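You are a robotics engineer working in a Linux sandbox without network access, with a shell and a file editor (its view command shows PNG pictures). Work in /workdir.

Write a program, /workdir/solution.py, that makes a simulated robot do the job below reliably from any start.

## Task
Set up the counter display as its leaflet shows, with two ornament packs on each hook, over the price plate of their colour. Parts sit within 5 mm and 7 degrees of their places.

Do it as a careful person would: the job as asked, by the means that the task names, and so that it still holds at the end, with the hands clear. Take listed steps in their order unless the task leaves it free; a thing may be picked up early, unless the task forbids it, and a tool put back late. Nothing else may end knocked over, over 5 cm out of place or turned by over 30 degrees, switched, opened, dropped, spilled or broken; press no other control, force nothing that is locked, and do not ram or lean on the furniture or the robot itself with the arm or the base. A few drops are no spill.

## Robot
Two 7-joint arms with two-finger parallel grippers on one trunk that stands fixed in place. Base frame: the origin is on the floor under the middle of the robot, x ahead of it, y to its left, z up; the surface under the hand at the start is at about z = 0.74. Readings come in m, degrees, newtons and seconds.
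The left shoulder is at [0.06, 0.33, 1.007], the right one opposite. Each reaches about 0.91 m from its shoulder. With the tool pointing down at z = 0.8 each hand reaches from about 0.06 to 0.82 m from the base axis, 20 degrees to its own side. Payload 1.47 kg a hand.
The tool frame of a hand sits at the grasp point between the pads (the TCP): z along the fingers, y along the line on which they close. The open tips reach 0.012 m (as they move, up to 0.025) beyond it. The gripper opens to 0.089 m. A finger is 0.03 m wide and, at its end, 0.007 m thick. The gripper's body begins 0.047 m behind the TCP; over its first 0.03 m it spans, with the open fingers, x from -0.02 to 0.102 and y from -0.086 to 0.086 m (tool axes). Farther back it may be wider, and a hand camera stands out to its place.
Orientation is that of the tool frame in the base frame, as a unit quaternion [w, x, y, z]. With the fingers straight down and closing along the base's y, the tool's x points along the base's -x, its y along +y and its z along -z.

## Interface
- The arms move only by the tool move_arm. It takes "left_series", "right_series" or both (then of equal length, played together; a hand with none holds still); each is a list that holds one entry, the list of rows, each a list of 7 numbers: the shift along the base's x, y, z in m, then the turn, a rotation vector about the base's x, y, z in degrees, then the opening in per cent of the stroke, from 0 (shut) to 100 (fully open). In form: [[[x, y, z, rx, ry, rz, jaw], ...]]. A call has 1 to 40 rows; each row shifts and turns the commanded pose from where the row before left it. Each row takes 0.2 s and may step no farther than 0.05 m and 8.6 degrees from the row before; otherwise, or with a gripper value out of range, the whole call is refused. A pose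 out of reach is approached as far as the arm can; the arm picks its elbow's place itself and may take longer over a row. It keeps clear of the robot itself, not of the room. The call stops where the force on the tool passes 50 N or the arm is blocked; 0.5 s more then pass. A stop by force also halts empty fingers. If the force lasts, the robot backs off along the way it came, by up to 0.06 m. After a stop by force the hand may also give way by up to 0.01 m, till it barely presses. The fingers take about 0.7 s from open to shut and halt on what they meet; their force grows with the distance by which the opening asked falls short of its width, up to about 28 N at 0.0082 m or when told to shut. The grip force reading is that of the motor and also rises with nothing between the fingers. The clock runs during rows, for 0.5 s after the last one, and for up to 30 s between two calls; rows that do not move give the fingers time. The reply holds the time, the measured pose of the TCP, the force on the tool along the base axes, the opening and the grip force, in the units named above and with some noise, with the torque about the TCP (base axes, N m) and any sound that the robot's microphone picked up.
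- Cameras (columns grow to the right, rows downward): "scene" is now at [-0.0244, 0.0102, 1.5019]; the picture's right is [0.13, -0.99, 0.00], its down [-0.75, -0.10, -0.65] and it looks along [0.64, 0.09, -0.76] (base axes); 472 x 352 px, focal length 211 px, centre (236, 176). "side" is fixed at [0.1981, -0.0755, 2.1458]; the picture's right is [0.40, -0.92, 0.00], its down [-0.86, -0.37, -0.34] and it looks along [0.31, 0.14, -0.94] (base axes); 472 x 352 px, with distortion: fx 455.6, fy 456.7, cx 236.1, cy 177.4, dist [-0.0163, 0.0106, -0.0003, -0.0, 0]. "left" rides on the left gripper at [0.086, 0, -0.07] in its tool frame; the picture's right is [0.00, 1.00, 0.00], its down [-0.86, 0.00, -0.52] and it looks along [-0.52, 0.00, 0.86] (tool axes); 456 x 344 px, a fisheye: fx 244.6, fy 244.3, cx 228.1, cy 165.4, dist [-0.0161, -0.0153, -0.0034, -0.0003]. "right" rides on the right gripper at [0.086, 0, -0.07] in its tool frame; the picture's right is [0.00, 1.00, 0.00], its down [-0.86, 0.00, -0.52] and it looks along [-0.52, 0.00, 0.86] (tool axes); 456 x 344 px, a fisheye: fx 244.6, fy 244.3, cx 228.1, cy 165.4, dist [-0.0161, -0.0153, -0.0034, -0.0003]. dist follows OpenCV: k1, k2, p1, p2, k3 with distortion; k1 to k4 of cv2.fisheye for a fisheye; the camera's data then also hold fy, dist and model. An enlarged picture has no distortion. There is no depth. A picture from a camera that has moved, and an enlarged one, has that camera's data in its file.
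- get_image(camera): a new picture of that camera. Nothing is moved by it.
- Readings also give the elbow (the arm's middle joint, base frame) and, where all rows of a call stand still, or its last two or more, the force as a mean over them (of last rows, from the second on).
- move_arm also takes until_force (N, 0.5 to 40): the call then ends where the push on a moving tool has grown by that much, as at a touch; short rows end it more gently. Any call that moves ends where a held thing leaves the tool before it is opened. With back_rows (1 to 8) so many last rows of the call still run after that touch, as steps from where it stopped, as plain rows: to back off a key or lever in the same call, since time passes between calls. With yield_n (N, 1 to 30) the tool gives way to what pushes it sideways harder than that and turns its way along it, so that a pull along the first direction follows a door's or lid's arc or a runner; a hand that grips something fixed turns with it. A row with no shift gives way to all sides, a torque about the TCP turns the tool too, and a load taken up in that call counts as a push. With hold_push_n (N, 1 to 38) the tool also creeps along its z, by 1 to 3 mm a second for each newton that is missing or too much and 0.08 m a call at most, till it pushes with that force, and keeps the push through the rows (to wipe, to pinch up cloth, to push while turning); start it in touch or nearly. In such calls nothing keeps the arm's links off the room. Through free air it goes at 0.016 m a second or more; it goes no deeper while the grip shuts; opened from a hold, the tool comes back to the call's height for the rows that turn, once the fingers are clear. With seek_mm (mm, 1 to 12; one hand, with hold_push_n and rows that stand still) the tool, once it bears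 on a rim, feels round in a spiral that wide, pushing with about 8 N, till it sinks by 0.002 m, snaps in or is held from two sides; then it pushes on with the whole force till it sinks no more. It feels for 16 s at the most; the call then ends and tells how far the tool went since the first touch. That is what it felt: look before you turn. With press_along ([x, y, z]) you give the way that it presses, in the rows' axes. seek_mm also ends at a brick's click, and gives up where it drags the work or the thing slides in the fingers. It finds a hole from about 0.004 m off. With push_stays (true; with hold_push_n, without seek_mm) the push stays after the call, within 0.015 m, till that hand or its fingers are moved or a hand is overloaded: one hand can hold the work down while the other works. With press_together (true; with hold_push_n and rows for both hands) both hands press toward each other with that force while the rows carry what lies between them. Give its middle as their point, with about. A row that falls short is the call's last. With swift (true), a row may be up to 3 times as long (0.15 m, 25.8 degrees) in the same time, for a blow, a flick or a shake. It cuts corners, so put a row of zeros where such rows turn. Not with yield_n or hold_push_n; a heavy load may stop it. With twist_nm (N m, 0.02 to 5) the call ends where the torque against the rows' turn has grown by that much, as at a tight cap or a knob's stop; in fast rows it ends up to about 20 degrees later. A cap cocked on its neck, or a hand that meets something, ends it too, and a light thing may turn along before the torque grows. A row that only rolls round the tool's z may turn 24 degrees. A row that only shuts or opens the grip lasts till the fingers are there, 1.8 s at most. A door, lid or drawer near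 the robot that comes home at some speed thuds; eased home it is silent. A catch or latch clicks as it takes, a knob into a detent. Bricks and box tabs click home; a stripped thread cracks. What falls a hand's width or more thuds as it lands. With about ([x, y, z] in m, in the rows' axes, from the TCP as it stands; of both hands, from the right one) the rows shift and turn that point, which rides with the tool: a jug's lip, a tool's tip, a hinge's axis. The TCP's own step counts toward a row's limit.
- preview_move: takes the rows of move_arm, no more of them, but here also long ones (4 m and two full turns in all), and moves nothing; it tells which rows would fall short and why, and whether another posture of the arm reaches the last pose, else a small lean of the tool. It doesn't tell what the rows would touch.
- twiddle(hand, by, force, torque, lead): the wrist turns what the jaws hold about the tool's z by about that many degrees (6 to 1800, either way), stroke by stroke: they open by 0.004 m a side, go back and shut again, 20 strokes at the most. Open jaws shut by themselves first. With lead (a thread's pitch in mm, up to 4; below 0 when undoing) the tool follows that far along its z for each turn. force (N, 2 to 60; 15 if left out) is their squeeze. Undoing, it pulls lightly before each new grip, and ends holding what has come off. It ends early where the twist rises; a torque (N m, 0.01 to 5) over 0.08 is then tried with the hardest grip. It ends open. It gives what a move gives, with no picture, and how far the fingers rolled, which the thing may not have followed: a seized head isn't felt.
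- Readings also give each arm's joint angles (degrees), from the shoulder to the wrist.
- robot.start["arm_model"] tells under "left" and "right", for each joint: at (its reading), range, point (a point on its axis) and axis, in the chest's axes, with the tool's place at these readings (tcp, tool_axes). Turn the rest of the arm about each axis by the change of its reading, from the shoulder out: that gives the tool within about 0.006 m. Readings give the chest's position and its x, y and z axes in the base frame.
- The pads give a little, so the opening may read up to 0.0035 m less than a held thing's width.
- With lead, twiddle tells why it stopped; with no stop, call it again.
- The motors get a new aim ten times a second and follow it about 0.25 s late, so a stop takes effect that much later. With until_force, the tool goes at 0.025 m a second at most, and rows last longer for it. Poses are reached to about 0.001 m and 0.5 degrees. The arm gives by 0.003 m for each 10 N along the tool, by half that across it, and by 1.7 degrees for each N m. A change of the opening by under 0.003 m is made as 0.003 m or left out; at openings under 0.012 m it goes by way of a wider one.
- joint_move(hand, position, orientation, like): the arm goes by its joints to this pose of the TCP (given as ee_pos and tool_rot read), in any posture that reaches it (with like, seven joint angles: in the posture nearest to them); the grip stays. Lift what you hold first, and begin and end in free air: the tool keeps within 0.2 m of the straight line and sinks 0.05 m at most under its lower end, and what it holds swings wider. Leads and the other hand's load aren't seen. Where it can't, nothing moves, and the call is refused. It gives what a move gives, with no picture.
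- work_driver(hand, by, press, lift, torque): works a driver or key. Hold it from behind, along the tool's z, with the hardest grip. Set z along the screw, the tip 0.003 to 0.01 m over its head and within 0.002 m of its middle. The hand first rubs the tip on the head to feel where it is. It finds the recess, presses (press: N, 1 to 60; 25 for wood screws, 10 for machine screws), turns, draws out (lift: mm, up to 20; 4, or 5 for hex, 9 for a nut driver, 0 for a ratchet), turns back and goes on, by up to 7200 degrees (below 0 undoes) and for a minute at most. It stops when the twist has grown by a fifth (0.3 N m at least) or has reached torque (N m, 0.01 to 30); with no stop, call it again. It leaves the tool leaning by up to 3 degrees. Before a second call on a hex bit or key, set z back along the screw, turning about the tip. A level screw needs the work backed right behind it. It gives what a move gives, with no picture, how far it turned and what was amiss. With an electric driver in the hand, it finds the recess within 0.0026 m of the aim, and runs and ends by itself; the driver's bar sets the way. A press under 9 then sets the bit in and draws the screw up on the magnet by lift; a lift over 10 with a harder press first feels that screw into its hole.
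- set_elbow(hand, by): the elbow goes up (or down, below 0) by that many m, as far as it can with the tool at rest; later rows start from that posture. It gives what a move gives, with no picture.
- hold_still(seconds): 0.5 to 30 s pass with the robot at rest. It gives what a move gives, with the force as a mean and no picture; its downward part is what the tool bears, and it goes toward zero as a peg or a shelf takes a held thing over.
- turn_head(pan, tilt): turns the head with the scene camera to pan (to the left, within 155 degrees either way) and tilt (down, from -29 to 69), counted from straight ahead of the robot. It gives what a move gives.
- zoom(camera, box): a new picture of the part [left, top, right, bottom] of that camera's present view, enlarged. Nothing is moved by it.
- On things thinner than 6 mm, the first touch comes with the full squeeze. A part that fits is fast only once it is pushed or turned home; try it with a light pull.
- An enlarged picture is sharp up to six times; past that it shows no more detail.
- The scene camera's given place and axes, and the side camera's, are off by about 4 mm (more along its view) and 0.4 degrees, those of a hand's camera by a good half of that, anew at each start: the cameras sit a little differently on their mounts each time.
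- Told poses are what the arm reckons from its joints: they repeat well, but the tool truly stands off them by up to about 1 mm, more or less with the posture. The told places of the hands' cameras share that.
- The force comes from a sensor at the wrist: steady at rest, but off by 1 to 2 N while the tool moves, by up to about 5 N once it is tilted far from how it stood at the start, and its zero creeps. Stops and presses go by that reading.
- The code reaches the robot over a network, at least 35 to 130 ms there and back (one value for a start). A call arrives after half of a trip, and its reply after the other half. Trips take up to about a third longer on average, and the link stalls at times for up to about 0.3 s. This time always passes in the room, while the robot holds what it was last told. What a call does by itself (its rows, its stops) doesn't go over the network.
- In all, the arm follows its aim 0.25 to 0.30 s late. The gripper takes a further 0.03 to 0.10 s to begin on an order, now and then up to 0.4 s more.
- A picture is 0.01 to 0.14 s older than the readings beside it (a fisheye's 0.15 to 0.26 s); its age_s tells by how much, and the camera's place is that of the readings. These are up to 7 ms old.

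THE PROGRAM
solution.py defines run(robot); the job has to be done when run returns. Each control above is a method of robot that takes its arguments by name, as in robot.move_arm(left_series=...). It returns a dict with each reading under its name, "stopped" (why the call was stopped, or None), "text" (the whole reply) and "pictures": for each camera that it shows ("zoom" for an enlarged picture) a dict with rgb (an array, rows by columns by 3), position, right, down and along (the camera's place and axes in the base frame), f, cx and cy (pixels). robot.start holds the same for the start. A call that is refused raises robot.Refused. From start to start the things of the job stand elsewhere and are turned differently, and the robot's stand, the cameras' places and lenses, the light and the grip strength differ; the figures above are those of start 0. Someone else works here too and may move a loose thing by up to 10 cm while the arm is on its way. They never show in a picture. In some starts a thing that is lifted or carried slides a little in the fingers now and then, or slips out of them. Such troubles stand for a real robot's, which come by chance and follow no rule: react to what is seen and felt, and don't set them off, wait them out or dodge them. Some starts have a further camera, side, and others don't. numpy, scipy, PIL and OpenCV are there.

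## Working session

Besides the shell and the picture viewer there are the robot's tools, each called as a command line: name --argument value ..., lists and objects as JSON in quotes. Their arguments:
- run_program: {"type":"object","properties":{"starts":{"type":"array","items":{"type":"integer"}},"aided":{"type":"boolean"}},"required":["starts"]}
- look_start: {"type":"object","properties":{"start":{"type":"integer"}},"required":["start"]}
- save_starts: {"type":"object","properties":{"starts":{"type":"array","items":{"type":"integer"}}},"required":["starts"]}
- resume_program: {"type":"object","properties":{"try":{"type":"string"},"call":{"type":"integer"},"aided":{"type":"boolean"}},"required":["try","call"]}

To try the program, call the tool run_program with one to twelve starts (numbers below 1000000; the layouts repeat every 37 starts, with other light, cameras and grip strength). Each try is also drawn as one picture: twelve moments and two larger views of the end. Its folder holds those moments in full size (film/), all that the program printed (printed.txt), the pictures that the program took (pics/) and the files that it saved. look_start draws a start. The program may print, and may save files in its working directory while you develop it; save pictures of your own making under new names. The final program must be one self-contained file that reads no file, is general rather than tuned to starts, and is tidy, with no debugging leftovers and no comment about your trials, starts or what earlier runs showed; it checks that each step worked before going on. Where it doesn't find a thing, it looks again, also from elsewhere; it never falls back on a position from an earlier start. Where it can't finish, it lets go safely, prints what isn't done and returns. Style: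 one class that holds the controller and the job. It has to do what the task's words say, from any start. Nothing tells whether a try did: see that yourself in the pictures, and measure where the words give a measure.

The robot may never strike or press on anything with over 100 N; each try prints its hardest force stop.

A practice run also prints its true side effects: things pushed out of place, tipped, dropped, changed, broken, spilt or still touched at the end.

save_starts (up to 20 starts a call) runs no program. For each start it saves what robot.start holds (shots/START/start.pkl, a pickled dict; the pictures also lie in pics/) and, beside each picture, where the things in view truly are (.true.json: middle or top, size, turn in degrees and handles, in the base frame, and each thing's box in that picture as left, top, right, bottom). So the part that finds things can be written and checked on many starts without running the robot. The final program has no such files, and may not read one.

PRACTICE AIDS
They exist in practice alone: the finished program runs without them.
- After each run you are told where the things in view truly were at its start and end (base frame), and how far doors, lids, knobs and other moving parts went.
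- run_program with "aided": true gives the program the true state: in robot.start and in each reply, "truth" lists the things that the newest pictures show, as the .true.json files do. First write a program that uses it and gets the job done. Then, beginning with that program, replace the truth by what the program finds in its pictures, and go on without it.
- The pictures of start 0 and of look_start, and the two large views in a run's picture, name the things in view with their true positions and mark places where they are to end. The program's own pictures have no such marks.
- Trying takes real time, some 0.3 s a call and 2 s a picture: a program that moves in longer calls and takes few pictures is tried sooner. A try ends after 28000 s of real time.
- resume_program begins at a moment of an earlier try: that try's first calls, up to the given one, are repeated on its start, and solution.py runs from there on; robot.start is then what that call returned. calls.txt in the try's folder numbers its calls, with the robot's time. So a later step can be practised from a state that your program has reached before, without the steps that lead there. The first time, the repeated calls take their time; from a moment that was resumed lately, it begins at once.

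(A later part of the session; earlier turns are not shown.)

```bash
cd /workdir/dev; sed -n 243,254p p2.py; cat p3.py
```

```text
                pixel_reach = max(2.0, window / size)
                if stage < 2:
                    offset = normals @ self.best_shift(picture, pixels, normals, worth, pixel_reach)
                    strength = np.full(len(points), 2.0)
                else:
                    offset, strength = self.nearest_edges(picture, pixels, normals, pixel_reach)
                gradients = np.c_[normals, -dot(normals, local[:, :2]) / local[:, 2]] @ camera[:3, :3].T
                row = np.zeros((len(points), *state.shape))
                row[:, i] = effect(frame, points, gradients)
                row[:, j] = -effect(picture.pose, points, gradients)
                if picture.camera in mounts:
                    row[:, mounts.index(picture.camera) - len(mounts)] = row[:, j]

    # ------------------------------------------------------ reach and clearance

    def postures(self, hand, tools):
        """For each pose of the tool: the postures that give it, and how awkward they are."""
        rolls = around(165, 5)
        flange = (tools[..., None, :, :] @ turn("z", rolls - 180))[..., :3, :3]
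        ray = tools[..., None, :3, 3] - flange @ WRIST - self.shoulders[hand]
        upper, fore = norm(UPPER_ARM), norm(FOREARM)
        upper_slant, fore_slant = np.arctan2(*UPPER_ARM[::2]), np.arctan2(*FOREARM[::2])
        bend = np.arccos(((dot(ray, ray) - upper ** 2 - fore ** 2) / (2 * upper * fore)).clip(-1, 1))
        elbow = bend + upper_slant - fore_slant
        slant = upper_slant + np.arctan2(fore * np.sin(bend), upper + fore * np.cos(bend))
        ray, pitch_axis = unit(ray), flange[..., 1]
        across = pitch_axis - dot(ray, pitch_axis)[..., None] * ray
        share = -dot(ray, pitch_axis) / (np.tan(elbow - slant) * norm(across) + 1e-9)
        possible, share, across = (bend > 0.3) & (abs(share) < 1), share.clip(-1, 1)[..., None], unit(across)
        joints, costs = [], []
        for branch in (1, -1):
            sag = share * across + branch * np.sqrt(1 - share ** 2) * np.cross(ray, across)
            y, cos, sin = np.cross(ray, sag), np.cos(slant)[..., None], np.sin(slant)[..., None]
            x, z = sin * ray + cos * sag, cos * ray - sin * sag
            sign = np.where(x[..., 2] > 0, -1, 1)
            fore_x = np.cos(elbow)[..., None] * x - np.sin(elbow)[..., None] * z
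            fore_z = np.cross(fore_x, y)
            q = np.degrees(np.stack([-np.arctan2(sign * z[..., 1], sign * z[..., 0]),
                                     sign * np.arccos(z[..., 2].clip(-1, 1)),
                                     -np.arctan2(sign * y[..., 2], -sign * x[..., 2]), elbow,
                                     np.arctan2(dot(fore_x, pitch_axis), dot(y, pitch_axis)),
                                     np.arctan2(-dot(fore_z, flange[..., 0]), dot(fore_z, flange[..., 2])),
                                     np.radians(rolls) + 0 * elbow], -1))
            q[..., ::2] *= SIDES[hand]
            swivel = np.degrees(np.arctan2(y[..., 2], -sag[..., 2]))
            spare = np.minimum(q - self.limits[0], self.limits[1] - q)
            cost = ((swivel / 50) ** 2 + (q[..., 4] / 120) ** 2 + ((1 - spare / 30).clip(0) ** 2).sum(-1)
                    + ((70 - q[..., 3]).clip(0) / 25) ** 2 + 2 * np.exp(-(q[..., 5].clip(0) / 25) ** 2)
                    + ((q[..., [3, 5]] - 135).clip(0) ** 2).sum(-1) / 200)
            joints.append(q)
            costs.append(np.where(possible & (spare.min(-1) > 8) & (abs(swivel) < 80), cost, np.inf))
        return np.concatenate(joints, -2), np.concatenate(costs, -1)

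    def easiest(self, hand, paths):
        """For each short path of the tool: the postures along it, and how awkward they are."""
        joints, costs = self.postures(hand, paths)
        costs = costs.mean(1)
        return joints[np.arange(len(paths)), :, costs.argmin(1)], costs.min(1)

    def akin(self, hand, tool, like):
        """The posture for a pose of the tool that is most like another one; None if there is none."""
        joints, costs = self.postures(hand, tool)
        change = joints - like
        change[:, 0], change[:, 2] = change[:, 0] + change[:, 2], 0.2 * (change[:, 0] - change[:, 2])
        costs = norm(change) + 5 * costs
        return joints[costs.argmin()] if np.isfinite(costs.min()) and norm(change[costs.argmin()]) < 90 else None

    def obstacles(self, but=()):
        """Points on everything that stands on the work top."""
        return np.vstack([apply(thing.pose, thing.shape.cloud) for thing in self.things
                          if not any(thing is other for other in but)] + [self.clutter])

    def surroundings(self, hand):
        """Points on all that an arm has to keep clear of."""
        other = [apply(pose, skin(boxes, 30)) for pose, boxes in self.arm_solids(OTHER[hand])]
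        return np.vstack([thin(self.obstacles([self.loads[hand]]), 8), skin(TRUNK, 50), *other])

    def room(self, solids, points, limit):
        """The least distance, up to a limit, of solids from some points, the work top and the wall."""
        for pose, boxes in solids:
            tips = apply(pose, corners(boxes))
            limit = min(limit, tips[:, 2].min() - TABLE, self.before_wall(tips).min())
            if limit <= 0:
                return 0.0
            limit = gaps(boxes, (points - pose[:3, 3]) @ pose[:3, :3], np.zeros((1, 3)), limit)[0]
        return limit

    def hand_solids(self, hand, tool):
        """A hand and what it holds, with the tool at a pose."""
        load = self.loads[hand]
        return [(tool, hand_boxes(self.opening(hand)))] + ([(tool @ load.grip, load.shape.bulk)] if load else [])

    def arm_room(self, hand, joints, points, limit):
        _, fore, wrist, tool = self.links(hand, joints)
        return self.room(self.hand_solids(hand, tool) + list(zip((fore, wrist), LINK_BOXES[1:])), points, limit)

    # ------------------------------------------------------------------ routes

    def way_out(self, hand, tool, joints, points):
        """A pose in free air, with its posture, that the tool gets to in a straight line from a tight place."""
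        start = self.arm_room(hand, joints, points, FREE)
        best = start, tool, joints
        inward = unit((self.shoulders[hand] - tool[:3, 3]) * (1, 1, 0))
        ways = [UP - tool[:3, 2], -tool[:3, 2], UP, UP + inward, UP + 3 * inward, -tool[:3, 1], tool[:3, 1]]
        for way in unit(np.array(ways)):
            posture, room = joints, start
            for length in np.arange(12, 200, 12):
                if best[0] >= FREE:
                    return best[1:]
                pose = shift(*length * way) @ tool
                posture = self.akin(hand, pose, posture)
                before, room = room, -1 if posture is None else self.arm_room(hand, posture, points, FREE)
                if room < min(before - 0.5, 6) or room <= 0 and length > 25:
                    break
                if room > best[0] + 1:
                    best = room, pose, posture
        return best[1:]

    def route(self, hand, start, goal, points):
        """The postures to pass through between two others."""
        room, nodes = min(self.arm_room(hand, joints, points, FREE) for joints in (start, goal)), [start, goal]
        for count, needed in ((0, 0.75 * room), (40, 0.75 * room), (60, 0.55 * room), (80, 0.3 * room)):
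            for share in self.chance.uniform(-0.3, 1.3, count).clip(0, 1):
                joints = start + share * (goal - start)
                detour = self.chance.normal((0, 0, 110), (60, 60, 70))
                joints = self.akin(hand, shift(*detour) @ self.links(hand, joints)[3], joints)
                if joints is not None and self.arm_room(hand, joints, points, FREE) > needed:
                    nodes.append(joints)
            path = self.shortest(hand, np.array(nodes), points, needed)
            if path:
                return [nodes[k] for k in path]
        raise Setback(f"there is no free way for the {hand} arm")

    def shortest(self, hand, nodes, points, needed):
        """The shortest roomy way from the first of some postures to the second; a load stays over the work top."""
        lengths, checked = norm((nodes[:, None] - nodes) * JOINT_WEIGHTS) + 20, set()
        while True:
            distances, previous = dijkstra(lengths, indices=1, return_predecessors=True)
            if distances[0] > 1e5:
                return None
            path = [0]
            while path[-1] != 1:
                path.append(previous[path[-1]])
            unchecked = set(zip(path, path[1:])) - checked
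            if not unchecked:
                return path
            for a, b in unchecked:
                between = np.linspace(nodes[a], nodes[b], int(lengths[a, b] / 3))
                if not all(self.arm_room(hand, joints, points, needed + 1) > needed
                           for joints in self.chance.permutation(between[1:])):
                    lengths[a, b] = lengths[b, a] = 1e6
                    break
                if self.loads[hand] and not self.over_top(self.links(hand, between)[3][:, :3, 3], 30).all():
                    lengths[a, b] = lengths[b, a] = lengths[a, b] + 150
                checked |= {(a, b), (b, a)}

    def insight(self, edges, eyes, solids):
        """For each eye: how firmly the edges that it sees pin down a shift, as a matrix."""
        edges = edges[:48]
        rays = edges[:, :3] - eyes[:, None]
        hidden = self.hidden(np.tile(edges[:, :3], (len(eyes), 1)), np.repeat(eyes, len(edges), 0), solids)
        normals = np.cross(unit(rays), edges[:, 3:]) * ~hidden.reshape(*rays.shape[:2], 1)
        return normals.transpose(0, 2, 1) @ normals / len(edges)

    def vantage(self, hand, groups, others=(), distances=(220, 290, 370), lowest=15):
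        """A pose and posture from which a hand sees of some groups of edges what some other eyes do not."""
        middle = np.mean([group[:, :3].mean(0) for group in groups], 0)
        azimuth, elevation, distance = grid(np.arange(0, 360, 15), np.arange(lowest, 85, 13), distances).T
        views = shift(*middle) @ turn("z", azimuth) @ turn("y", 90 + elevation) @ shift(z=-distance)
        near = (norm(views[:, :3, 3] - self.shoulders[hand]) < 800) & (self.before_wall(views[:, :3, 3]) > 120)
        views, costs = views[near], distance[near] / 150 + 0.5 * self.chance.random(near.sum())
        solids = [(thing.pose, thing.shape.boxes) for thing in self.things] + self.arm_solids(OTHER[hand])[:3]
        solids.append((self.tool(OTHER[hand]), hand_boxes(self.opening(OTHER[hand]))[:-2]))
        for group in groups:
            known = 0.004 * np.eye(3) + (self.insight(group, np.array(others), solids).sum(0) if len(others) else 0)
            fresh = self.insight(group, views[:, :3, 3], solids)
            costs += (3 * np.log(np.trace(inverse(known + fresh), axis1=1, axis2=2))
                      - np.log(np.trace(fresh, axis1=1, axis2=2) + 0.02)) / len(groups) ** 0.5
        for eye in others:
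            costs += 2 * (views[:, :3, 2] @ unit(middle - eye)) ** 2
        holds = turn("z", np.arange(0, 360, 60)) @ turn("y", 15) @ shift(*-self.eyes[hand][:3, 3])
        points, best = self.surroundings(hand), (np.inf, None, None)
        for batch in np.array_split(costs.argsort(), 12):
            if not len(batch) or costs[batch[0]] + 1 > best[0]:
                break
            tools = (views[batch, None] @ holds).reshape(-1, 4, 4)
            joints, effort = self.easiest(hand, tools[:, None])
            total = np.repeat(costs[batch], len(holds)) + 0.5 * effort + norm(joints[:, 0] - self.joints(hand)) / 400
            for k in total.argsort():
                if total[k] < best[0] and self.arm_room(hand, joints[k, 0], points, 55) > 54:
                    best = total[k], tools[k], joints[k, 0]
        return best[1:]

    # ------------------------------------------------------------------- grips

    @staticmethod
    def grip_table(kind):
        """The tool's poses in a part's frame, the widths held, and the cost of each with each shift of the pads."""
        frames, widths, costs = [], [], []
        pad = grid(around(14, 2), [0], np.arange(-17, 12, 2))
        for (axis, width, spot, cost), tilt in product(GRIPS[kind], np.arange(0, 360, 15)):
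            frame = shift(*spot) @ (turn("z", 90), np.eye(4), turn("x", 90))[axis] @ turn("y", tilt)
            row = []
            for move in PAD_SHIFTS:
                sides = [inside(SHAPES[kind].boxes, apply(frame, pad + move + (0, s * (width / 2 - 0.3), 0)))
                         for s in (-1, 1)]
                touch = pad[sides[0] | sides[1]]
                firm = min(map(np.sum, sides)) >= 10
                row.append(cost + 40 / touch.var(0).sum() + (norm(touch.mean(0)) / 12) ** 2 if firm else np.inf)
            for flip in (0, 180):
                frames.append(frame @ shift(z=12 - tip_depth(width)) @ turn("z", flip))
                widths.append(width)
                costs.append(np.array(row)[[((PAD_SHIFTS == move * (-1 if flip else 1, 1, 1)).all(1)).argmax()
                                            for move in PAD_SHIFTS]])
        return SimpleNamespace(frames=np.array(frames), widths=np.array(widths), costs=np.array(costs))

    def options(self, thing, pose, path, slack, wanted=None, table=None):
        """For each hand, grip and shift: the cost of holding a thing at a pose and along a path that leads there."""
        table = table or self.grip_tables[thing.kind]
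        tools = pose @ table.frames
        costs = np.full((len(SIDES), *table.costs.shape), np.inf)
        wanted = np.isfinite(table.costs if wanted is None else wanted) & np.isinf(costs) & (tools[:, 2, 2:3] < 0.1)
        rows = np.flatnonzero(wanted.any((0, 2)))
        if not len(rows):
            return costs
        paths = np.stack([tools[rows], shift(*path[0]) @ tools[rows], tools[rows] @ shift(z=-STANDOFF)], 1)
        points = self.obstacles([thing])
        rough = np.vstack([thin(points, 16), skin(TRUNK, 50)])
        points = points[norm(points - pose[:3, 3]) < 380]
        points = np.vstack([points[norm(points - pose[:3, 3]) < thing.shape.radius + 110], thin(points, 10)])
        own = apply(pose, thing.shape.cloud)
        reach = np.full(costs.shape[:2], np.inf)
        for h, hand in enumerate(SIDES):
            for row, joints, cost in zip(rows, *self.easiest(hand, paths)):
                if np.isfinite(cost) and wanted[h, row].any():
                    frames = self.links(hand, joints[0])[1:3]
                    room = self.room(list(zip(frames, LINK_BOXES[1:])), rough, 40)
                    reach[h, row] = cost + 10 / room if room > 10 else np.inf
        for row in np.flatnonzero(np.isfinite(reach).any(0)):
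            tool, width = tools[row], table.widths[row]
            shut, spread = hand_boxes(width), hand_boxes(width + 2 * slack)
            spread[:, 0, 2] -= STANDOFF
            tips = apply(tool, corners(np.vstack([shut, spread])))
            room = np.minimum(tips[:, 2].min() - TABLE + PAD_SHIFTS @ tool[2, :3], self.before_wall(tips).min() - 10)
            local = apply(inverse(tool), points)
            tests = [(spread, apply(inverse(tool), own), 2), (spread, local, 10)]
            for boxes, cloud, limit in tests + [(shut, local - step @ tool[:3, :3], 10) for step in path]:
                live = np.flatnonzero((room > 0.8) & wanted[:, row].any(0))
                if len(live):
                    room[live] = np.minimum(room[live], 10 / limit * gaps(boxes, cloud, PAD_SHIFTS[live], limit))
            tight = np.where((room > 0.8) & wanted[:, row], 4 / room.clip(0.8, 10), np.inf)
            costs[:, row] = reach[:, row, None] + tight + table.costs[row] / 2 + 0.4 * (1 + tool[2, 2])
        return costs

    def takings(self, thing, pose=None, wanted=None):
        """The ways to have a thing in a hand: as it is held now, or picked up from a pose."""
        if pose is None and any(thing is load for load in self.loads.values()):
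            costs = np.full((len(SIDES), 1, len(PAD_SHIFTS)), np.inf)
            costs[[thing is self.loads[hand] for hand in SIDES], 0, 0] = 0
            table = SimpleNamespace(frames=inverse(thing.grip)[None], widths=[thing.width],
                                    costs=np.zeros(costs.shape[1:]))
        else:
            table, path = self.grip_tables[thing.kind], np.outer((LIFT, LIFT / 2, 0), UP)
            costs = self.options(thing, thing.pose if pose is None else pose, path, PICK_SLACK, wanted)
        return SimpleNamespace(thing=thing, table=table, costs=costs)

    def plan(self, takings, pose, path):
        """The cheapest way to take a thing and bring it to a pose, or to one that looks the same."""
        thing, table, picks = takings.thing, takings.table, takings.costs
        targets = self.variants(thing.kind, pose)
        costs = np.array([picks + self.options(thing, target, path, PLACE_SLACK, picks, table) for target in targets])
        t, h, row, k = np.unravel_index(costs.argmin(), costs.shape)
        return SimpleNamespace(cost=costs.min(), thing=thing, hand=list(SIDES)[h], variant=t, target=targets[t],
                               frame=table.frames[row] @ shift(*PAD_SHIFTS[k]), width=table.widths[row])

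    # ------------------------------------------------------------------ places

    def holder(self, kind, key):
        """The thing that has been put in a place of the display, if any."""
        return next((thing for thing in self.all(kind) if thing.place == key), None)

    def seat(self, kind, key):
        """A place of the display: the pose of its part, the offsets of the way there, and what bears the part."""
        base = self.all("base")[0]
        if kind == "upright":
            pose, bearers = base.pose @ shift(key * SOCKET[0], SOCKET[1], FLOOR) @ turn("z", 90 + 90 * key), [base]
        elif kind == "plate":
            pose, bearers = base.pose @ shift(COLUMNS[key], RAIL, FLOOR), [base]
        elif kind == "bar":
            bearers = [self.holder("upright", side) for side in (-1, 1)]
            left, right = (apply(upright.pose, (0, 0, SLOT_FLOOR)) for upright in bearers)
            pose = shift(*(left + right) / 2) @ turn("z", np.degrees(np.arctan2(*(right - left)[1::-1])))
        elif kind == "hook":
            bearers = [self.holder("bar", 0)]
            facing = turn("z", 0 if bearers[0].pose[:3, 0] @ base.pose[:3, 0] > 0 else 180)
            pose = bearers[0].pose @ facing @ shift(COLUMNS[key], 0, NOTCH_FLOOR - CLIP_CEILING)
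        else:
            bearers = [self.holder("hook", key[0])]
            (_, knee, tip), depth = np.array(ROD), PACK_DEPTHS[key[1]]
            rod = apply(bearers[0].pose, [tip - (0, 14, 0), tip - (0, 0, 1.5), knee + UP, (0, -depth, knee[2])])
            pose = shift(*rod[-1] - (HOLE + HOLE_RADIUS - ROD_RADIUS) * UP)
            pose[:3, :3] = base.pose[:3, :3]
            return pose, np.vstack([rod - pose[:3, 3] - HOLE * UP, 0.4 * UP]), bearers
        return pose, np.outer((DEPTHS[kind] + HOVER, DEPTHS[kind] / 2, 0), UP), bearers

    @staticmethod
    def variants(kind, pose):
        return [pose, pose @ turn("z", 180)] if kind in REVERSIBLE else [pose]

    def free_poses(self, thing):
        """Poses in which a thing could be stood on the bare work top, the roomiest first."""
        points = thin(self.obstacles([thing]), 10)
        spots = thin(self.bare, 25)
        spots = spots[self.over_top(spots, 45)]
        room = norm(spots[:, None, :2] - points[:, :2]).min(1)
        order = np.argsort(norm(spots[:, :2] - (470, 0)) / 5 - room.clip(0, 90))
        chosen, poses = np.full((1, 3), np.inf), []
        for spot in spots[order]:
            if len(chosen) < 8 and norm(chosen - spot).min() > 70:
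                turns = shift(*spot) @ turn("z", np.arange(0, 180 if thing.kind in REVERSIBLE else 360, 45))
                turns = [pose for pose in turns if self.over_top(apply(pose, corners(thing.shape.bulk)), 20).all()
                         and gaps(thing.shape.bulk, apply(inverse(pose), points), np.zeros((1, 3)), 20)[0] > 18]
                chosen, poses = np.vstack([chosen, spot]) if turns else chosen, poses + turns
        return poses

    def plan_stopover(self, takings, pose, path):
        """The best way to stand a thing somewhere on the work top from where it can be taken on to a pose."""
        thing, best = takings.thing, SimpleNamespace(cost=np.inf)
        places = [self.options(thing, target, path, PLACE_SLACK) for target in self.variants(thing.kind, pose)]
        for number, stop in enumerate(self.free_poses(thing)):
            if best.cost < 7 + number / 3:
                break
            plan = self.plan(takings, stop, np.outer((15, 0), UP))
            if plan.cost < best.cost:
                plan.cost += min((self.takings(thing, stop, costs).costs + costs).min() for costs in places)
                best = min(best, plan, key=lambda option: option.cost)
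        return best

    def loose(self, kind, key):
        """The parts that could go to a place."""
        colour = key if kind == "plate" else key[0] if kind == "pack" else None
        return [thing for thing in self.all(kind, colour) if thing.place is None]

    def plan_ahead(self):
        """A stopover for a part that the growing display would put out of reach, if there is such a part."""
        real = list(self.things)
        now = {id(thing): self.takings(thing) for thing in real if thing.kind in GRIPS and thing.place is None}
        try:
            for kind, key in PLACES:
                if not self.holder(kind, key):
                    pose, path, _ = self.seat(kind, key)
                    for part in self.loose(kind, key):
                        if self.takings(part).costs.min() > max(5, now[id(part)].costs.min() + 1):
                            plan = self.plan_stopover(now[id(part)], pose, path)
                            if np.isfinite(plan.cost):
                                return plan
                    self.things.append(SimpleNamespace(kind=kind, colour=None, shape=SHAPES[kind], pose=pose, place=key))
        finally:
            self.things = real
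```

```bash
cd /workdir/dev; sed -n 1,270p p4.py
```

```text
    # ------------------------------------------------------------------ moving

    def note(self, reply):
        """Take in a reply; what the hands hold goes with them."""
        self.reading = reply
        for hand, load in self.loads.items():
            if load:
                load.pose = self.tool(hand) @ load.grip
        return reply["stopped"]

    def glide(self, hand, poses, step=25.0, **options):
        """Move the tool in straight lines through some poses; tells why it stopped short, if it did."""
        rows, aim = [], self.aims[hand]
        for pose in poses:
            move = difference(aim, pose)
            count = int(max(norm(move[:3]), 4 * norm(move[3:])) / step) + 1
            rows += [[*move[:3] / 1000 / count, *move[3:] / count, 100 * self.jaws[hand] / STROKE]] * count
            aim = pose
        for first in range(0, len(rows), 40):
            series = {hand + "_series": [np.array(rows[first:first + 40]).tolist()]}
            stopped = self.note(self.robot.move_arm(**series, **options))
            if stopped:
                break
        missed = norm(difference(self.tool(hand), aim)) > 7
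        self.aims[hand] = self.tool(hand) if stopped or missed else aim
        self.check_load(hand)
        return stopped or ("out of reach" if missed else None)

    def go(self, hand, *poses, **options):
        """Move the tool where nothing should be in its way."""
        stopped = self.glide(hand, poses, **options)
        if stopped:
            raise Setback(f"the {hand} arm stopped: {stopped}")

    def grip(self, hand, opening):
        self.jaws[hand] = float(np.clip(opening, 0, STROKE))
        rows = [[0, 0, 0, 0, 0, 0, 100 * self.jaws[hand] / STROKE]] * 2
        self.note(self.robot.move_arm(**{hand + "_series": [rows]}))

    def holds(self, hand, width):
        return abs(self.opening(hand) - width + 1) < 3 and self.opening(hand) > self.jaws[hand] + 0.7

    def check_load(self, hand):
        load = self.loads[hand]
        if load and not self.holds(hand, load.width):
            self.loads[hand] = None
            self.forget(load)
            raise Setback(f"the {load.kind} slipped out of the {hand} hand")

    def swing(self, hand, joints):
        tool = self.links(hand, joints)[3]
        try:
            stopped = self.note(self.robot.joint_move(
                hand=hand, position=(tool[:3, 3] / 1000).tolist(), like=joints.tolist(),
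                orientation=np.roll(Rotation.from_matrix(tool[:3, :3]).as_quat(), 1).tolist()))
        except self.robot.Refused:
            between = np.linspace(self.joints(hand), joints, 8)[1:]
            return self.go(hand, *self.links(hand, between)[3])
        self.aims[hand] = self.tool(hand)
        self.check_load(hand)
        if stopped:
            raise Setback(f"the {hand} arm stopped: {stopped}")

    def travel(self, hand, goal, joints):
        """Take the tool round all obstacles to a pose, with the arm in a posture."""
        points = self.surroundings(hand)
        gate, start = self.way_out(hand, self.tool(hand), self.joints(hand), points)
        route = self.route(hand, start, self.way_out(hand, goal, joints, points)[1], points)
        if norm(difference(self.tool(hand), gate)) > 1:
            self.go(hand, gate, step=15)
        for a, b in zip(route, route[1:]):
            for posture in np.linspace(a, b, int(norm((b - a) * JOINT_WEIGHTS) / 70) + 2)[1:]:
                self.swing(hand, posture)
        if norm(difference(self.tool(hand), goal)) > 2:
            self.go(hand, goal, step=10, until_force=10)

    def park(self, hand):
        if abs(self.joints(hand) - PARKED).max() > 15:
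            self.travel(hand, self.links(hand, PARKED)[3], PARKED)

    def observe(self, hand, groups, others=(), **options):
        """Bring a hand's camera to where it sees some groups of points; tells whether it could."""
        tool, joints = self.vantage(hand, groups, others, **options)
        if tool is None:
            return False
        if self.jaws[hand] < 60:
            self.clear(hand)
            self.grip(hand, 70)
        self.travel(hand, tool, joints)
        self.note(self.robot.hold_still(seconds=0.5))
        return True

    def clear(self, hand):
        """Take a hand out of a tight place."""
        gate = self.way_out(hand, self.tool(hand), self.joints(hand), self.surroundings(hand))[0]
        if norm(difference(self.tool(hand), gate)) > 1:
            self.go(hand, gate, step=15)

    # ---------------------------------------------------------------- surveying

    def get_bearings(self):
        """Find the work top and the base, learn from the base how the cameras truly sit, and find the rest."""
        for hand in SIDES:
            self.swing(hand, PARKED)
        self.things, panorama = [], self.panorama()
        self.find(panorama, [panorama], "leaflet", "white", 1, lambda spots: spots[:, 0] > 450)
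        if self.things:
            self.map_top(panorama)
            self.find(panorama, [panorama], "base", "white", 1, self.over_top)
        if len(self.things) < 2:
            raise Setback("the leaflet or the base is not found")
        leaflet, base = self.things
        self.clutter = grid(np.arange(*AREA[0], 25), np.arange(*AREA[1], 25), [TABLE + 160])
        close_ups, overviews = [], []
        for hand in SIDES:
            eyes = []
            for _ in range(3):
                if self.observe(hand, [edges_of(base)], eyes, distances=(290, 340, 400)):
                    close_ups.append(self.photograph(hand, extent_of(base), 25))
                    eyes.append(close_ups[-1].pose[:3, 3])
            overviews += self.overviews(hand)
        self.settle(close_ups, base, 24, 2)
        self.fit(close_ups, [self.on_top(base)], 12, mounts=tuple(SIDES))
        self.fit([panorama], [self.on_top(base, 0)], 25, mounts=("scene",))
        self.recognise([panorama], leaflet, 20)
        self.map_top(panorama)
        self.search([panorama, *overviews], False)
        self.fit([panorama, *overviews, *close_ups], [self.on_top(thing) for thing in self.things[1:]], 3,
                 mounts=tuple(self.mounts))
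        self.map_clutter(panorama)
        self.look_further([panorama, *overviews])

    def overviews(self, hand, others=()):
        """Wide pictures from above of the near and the far part of a hand's half of the work top."""
        spots = grid(np.arange(*AREA[0], 40), np.arange(*AREA[1], 40), [TABLE + 10])
        spots = spots[self.over_top(spots, 20)]
        spots = spots[SIDES[hand] * (spots[:, 1] - self.all("base")[0].pose[1, 3]) > -40]
        pictures = []
        for part in np.array_split(spots, 2):
            marks = np.c_[self.chance.permutation(part), unit(self.chance.normal(size=part.shape))]
            if self.observe(hand, [marks], others, distances=(450, 520), lowest=54):
                pictures.append(self.mosaic(hand, np.array([-0.8, -0.72]), np.array([0.8, 0.3]), (3, 2)))
        self.park(hand)
        return pictures

    def look_further(self, pictures):
        """While a part is missing, look harder, and then from elsewhere."""
        for hand in (None, *SIDES, *SIDES):
            if not any(kind in GRIPS or kind == "base" for kind, _, _ in self.wanted()):
                return
            if hand:
                eyes = [picture.pose[:3, 3] for picture in pictures if picture.camera == hand]
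                pictures = [pictures[0], *self.overviews(hand, eyes), *pictures[1:3]]
            self.search(pictures, True)

    def take_stock(self):
        """See that all is where it was; find again what is not."""
        for hand in SIDES:
            self.park(hand)
        pictures, base = [self.panorama()], self.all("base")[0]
        if not self.check_loose(pictures, [base]):
            self.find(pictures[0], pictures, "base", "white", 1, self.over_top)
            if not self.all("base"):
                self.things.append(base)
                raise Setback("the base is not found")
        self.check_built(pictures, self.built())
        self.check_loose(pictures, [thing for thing in self.things if thing.kind not in ("leaflet", "base")])
        self.search(pictures, False)
        self.look_further(pictures)

    def check_loose(self, pictures, things):
        """Forget those of some things that are not in the display and no longer show; tells whether all do."""
        gone = []
        for thing in things:
            if thing.place is None and not any(thing is load for load in self.loads.values()):
                pose, merit = thing.pose, self.recognise(pictures, thing, 4)
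                if merit < CREDIBLE:
                    thing.pose = pose
                    gone += [thing] * bool(merit < 0.4 and thing.seen > 0.25)
        self.forget(*gone)
        return not gone

    def forget(self, *gone):
        """Strike some things off, together with the parts of the display that they bore."""
        for place in PLACES:
            part = self.holder(*place)
            if part and any(bearer is other for bearer in self.seat(*place)[2] for other in gone if other.place is not None):
                gone += (part,)
        self.things = [thing for thing in self.things if not any(thing is other for other in gone)]

    # -------------------------------------------------------- handling a part

    def look_at(self, hand, thing):
        """Measure a loose thing and its neighbours with the camera of the hand that is about to take it."""
        close_up, wide = (self.photograph(hand, extent_of(thing), margin) for margin in (22, 90))
        if self.recognise([close_up], thing, 14, swing=12) < 0.5:
            self.forget(thing)
            raise Setback(f"the {thing.kind} is not where it was")
        if thing.kind == "upright":
            self.face_slot([close_up], thing)
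        near = [other for other in self.things if other.kind in GRIPS and other is not thing
                and norm(other.pose[:3, 3] - thing.pose[:3, 3]) < 130]
        if not self.check_loose([wide], near):
            raise Setback(f"something near the {thing.kind} has moved")

    def pick(self, plan):
        """Pick a part up, unless a close look shows that the plan no longer fits it."""
        hand, thing = plan.hand, plan.thing
        self.park(OTHER[hand])
        self.clear(hand)
        self.grip(hand, plan.width + 2 * PICK_SLACK)
        planned = thing.pose @ plan.frame
        stations = np.array([planned, shift(z=LIFT) @ planned, planned @ shift(z=-STANDOFF)])
        self.travel(hand, stations[2], self.easiest(hand, stations[None])[0][0, 2])
        self.look_at(hand, thing)
        tool = thing.pose @ plan.frame
        if norm(difference(planned, tool)) > 7:
            return
        self.go(hand, tool @ shift(z=15 - STANDOFF), tool, step=6, until_force=5)
        self.grip(hand, plan.width - 3 if thing.kind == "pack" else 0)
        if not self.holds(hand, plan.width):
            self.grip(hand, plan.width + 2 * PICK_SLACK)
            self.go(hand, tool @ shift(z=-STANDOFF), step=10)
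            self.forget(thing)
            raise Setback(f"the {hand} hand missed the {thing.kind}")
        thing.grip, thing.width, self.loads[hand] = inverse(self.tool(hand)) @ thing.pose, plan.width, thing
        thing.grip[1, 3] = inverse(plan.frame)[1, 3]
        self.go(hand, shift(z=max(LIFT, DEPTHS.get(thing.kind, 0) + HOVER)) @ tool, step=5)

    def bring(self, hand, target, offset):
        """Carry a load to an offset from a pose."""
        tool = target @ inverse(self.loads[hand].grip)
        stations = np.array([tool, shift(*offset) @ tool, tool @ shift(z=-STANDOFF)])
        joints, cost = self.easiest(hand, stations[None])
        if np.isinf(cost[0]):
            raise Setback("the place is out of reach with this grip")
        if norm(difference(self.tool(hand), stations[1])) > 25:
            self.park(OTHER[hand])
            self.travel(hand, stations[1], joints[0, 1])
        else:
            self.go(hand, stations[1], step=4, until_force=5)

    def watch(self, hand, groups):
        """The cameras that see the work of a hand, with the other hand brought to look if it can be."""
        other = OTHER[hand]
        if abs(self.joints(other) - PARKED).max() > 15 or self.observe(other, groups, [self.lens(hand).pose[:3, 3]]):
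            return hand, other
        return hand, "scene"

    def in_hand(self, hand):
        """A load with the freedom that it has between the fingers; the thinner it is, the flatter it lies."""
        load = self.loads[hand]
        lean = min(0.7, load.width / 40)
        return load, self.tool(hand) @ shift(z=12), (2, 0.6, 2, lean, 2, lean)

    def find_in_hand(self, hand, cameras):
        """See how a load lies between the fingers, where it may have slid and turned."""
        load, tool = self.loads[hand], self.tool(hand)
        pictures = [self.photograph(camera, extent_of(load), 25) for camera in cameras]
        pictures = [picture for picture in pictures if picture]
        pivot = self.in_hand(hand)[1]
        turns = pivot @ turn("y", around(40, min(3.0, 110 / load.shape.radius))) @ inverse(pivot) @ load.pose
        moves = grid(around(20, 2), around(2, 2), around(20, 2))
        screens = [self.screens(picture, [load]) for picture in pictures]
        scores = self.sweep(pictures, load.shape, turns, moves @ tool[:3, :3].T, 2.5, screens)
        k, m = np.unravel_index(scores.argmax(), scores.shape)
        if scores.max() > 1.2 * scores[len(turns) // 2, norm(moves) < 3.5].max():
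            load.pose = shift(*tool[:3, :3] @ (moves[m] * (1, 0, 1))) @ turns[k]
        if self.fit(pictures, [self.in_hand(hand)], 4, play=1.2)[0] < 0.45:
```

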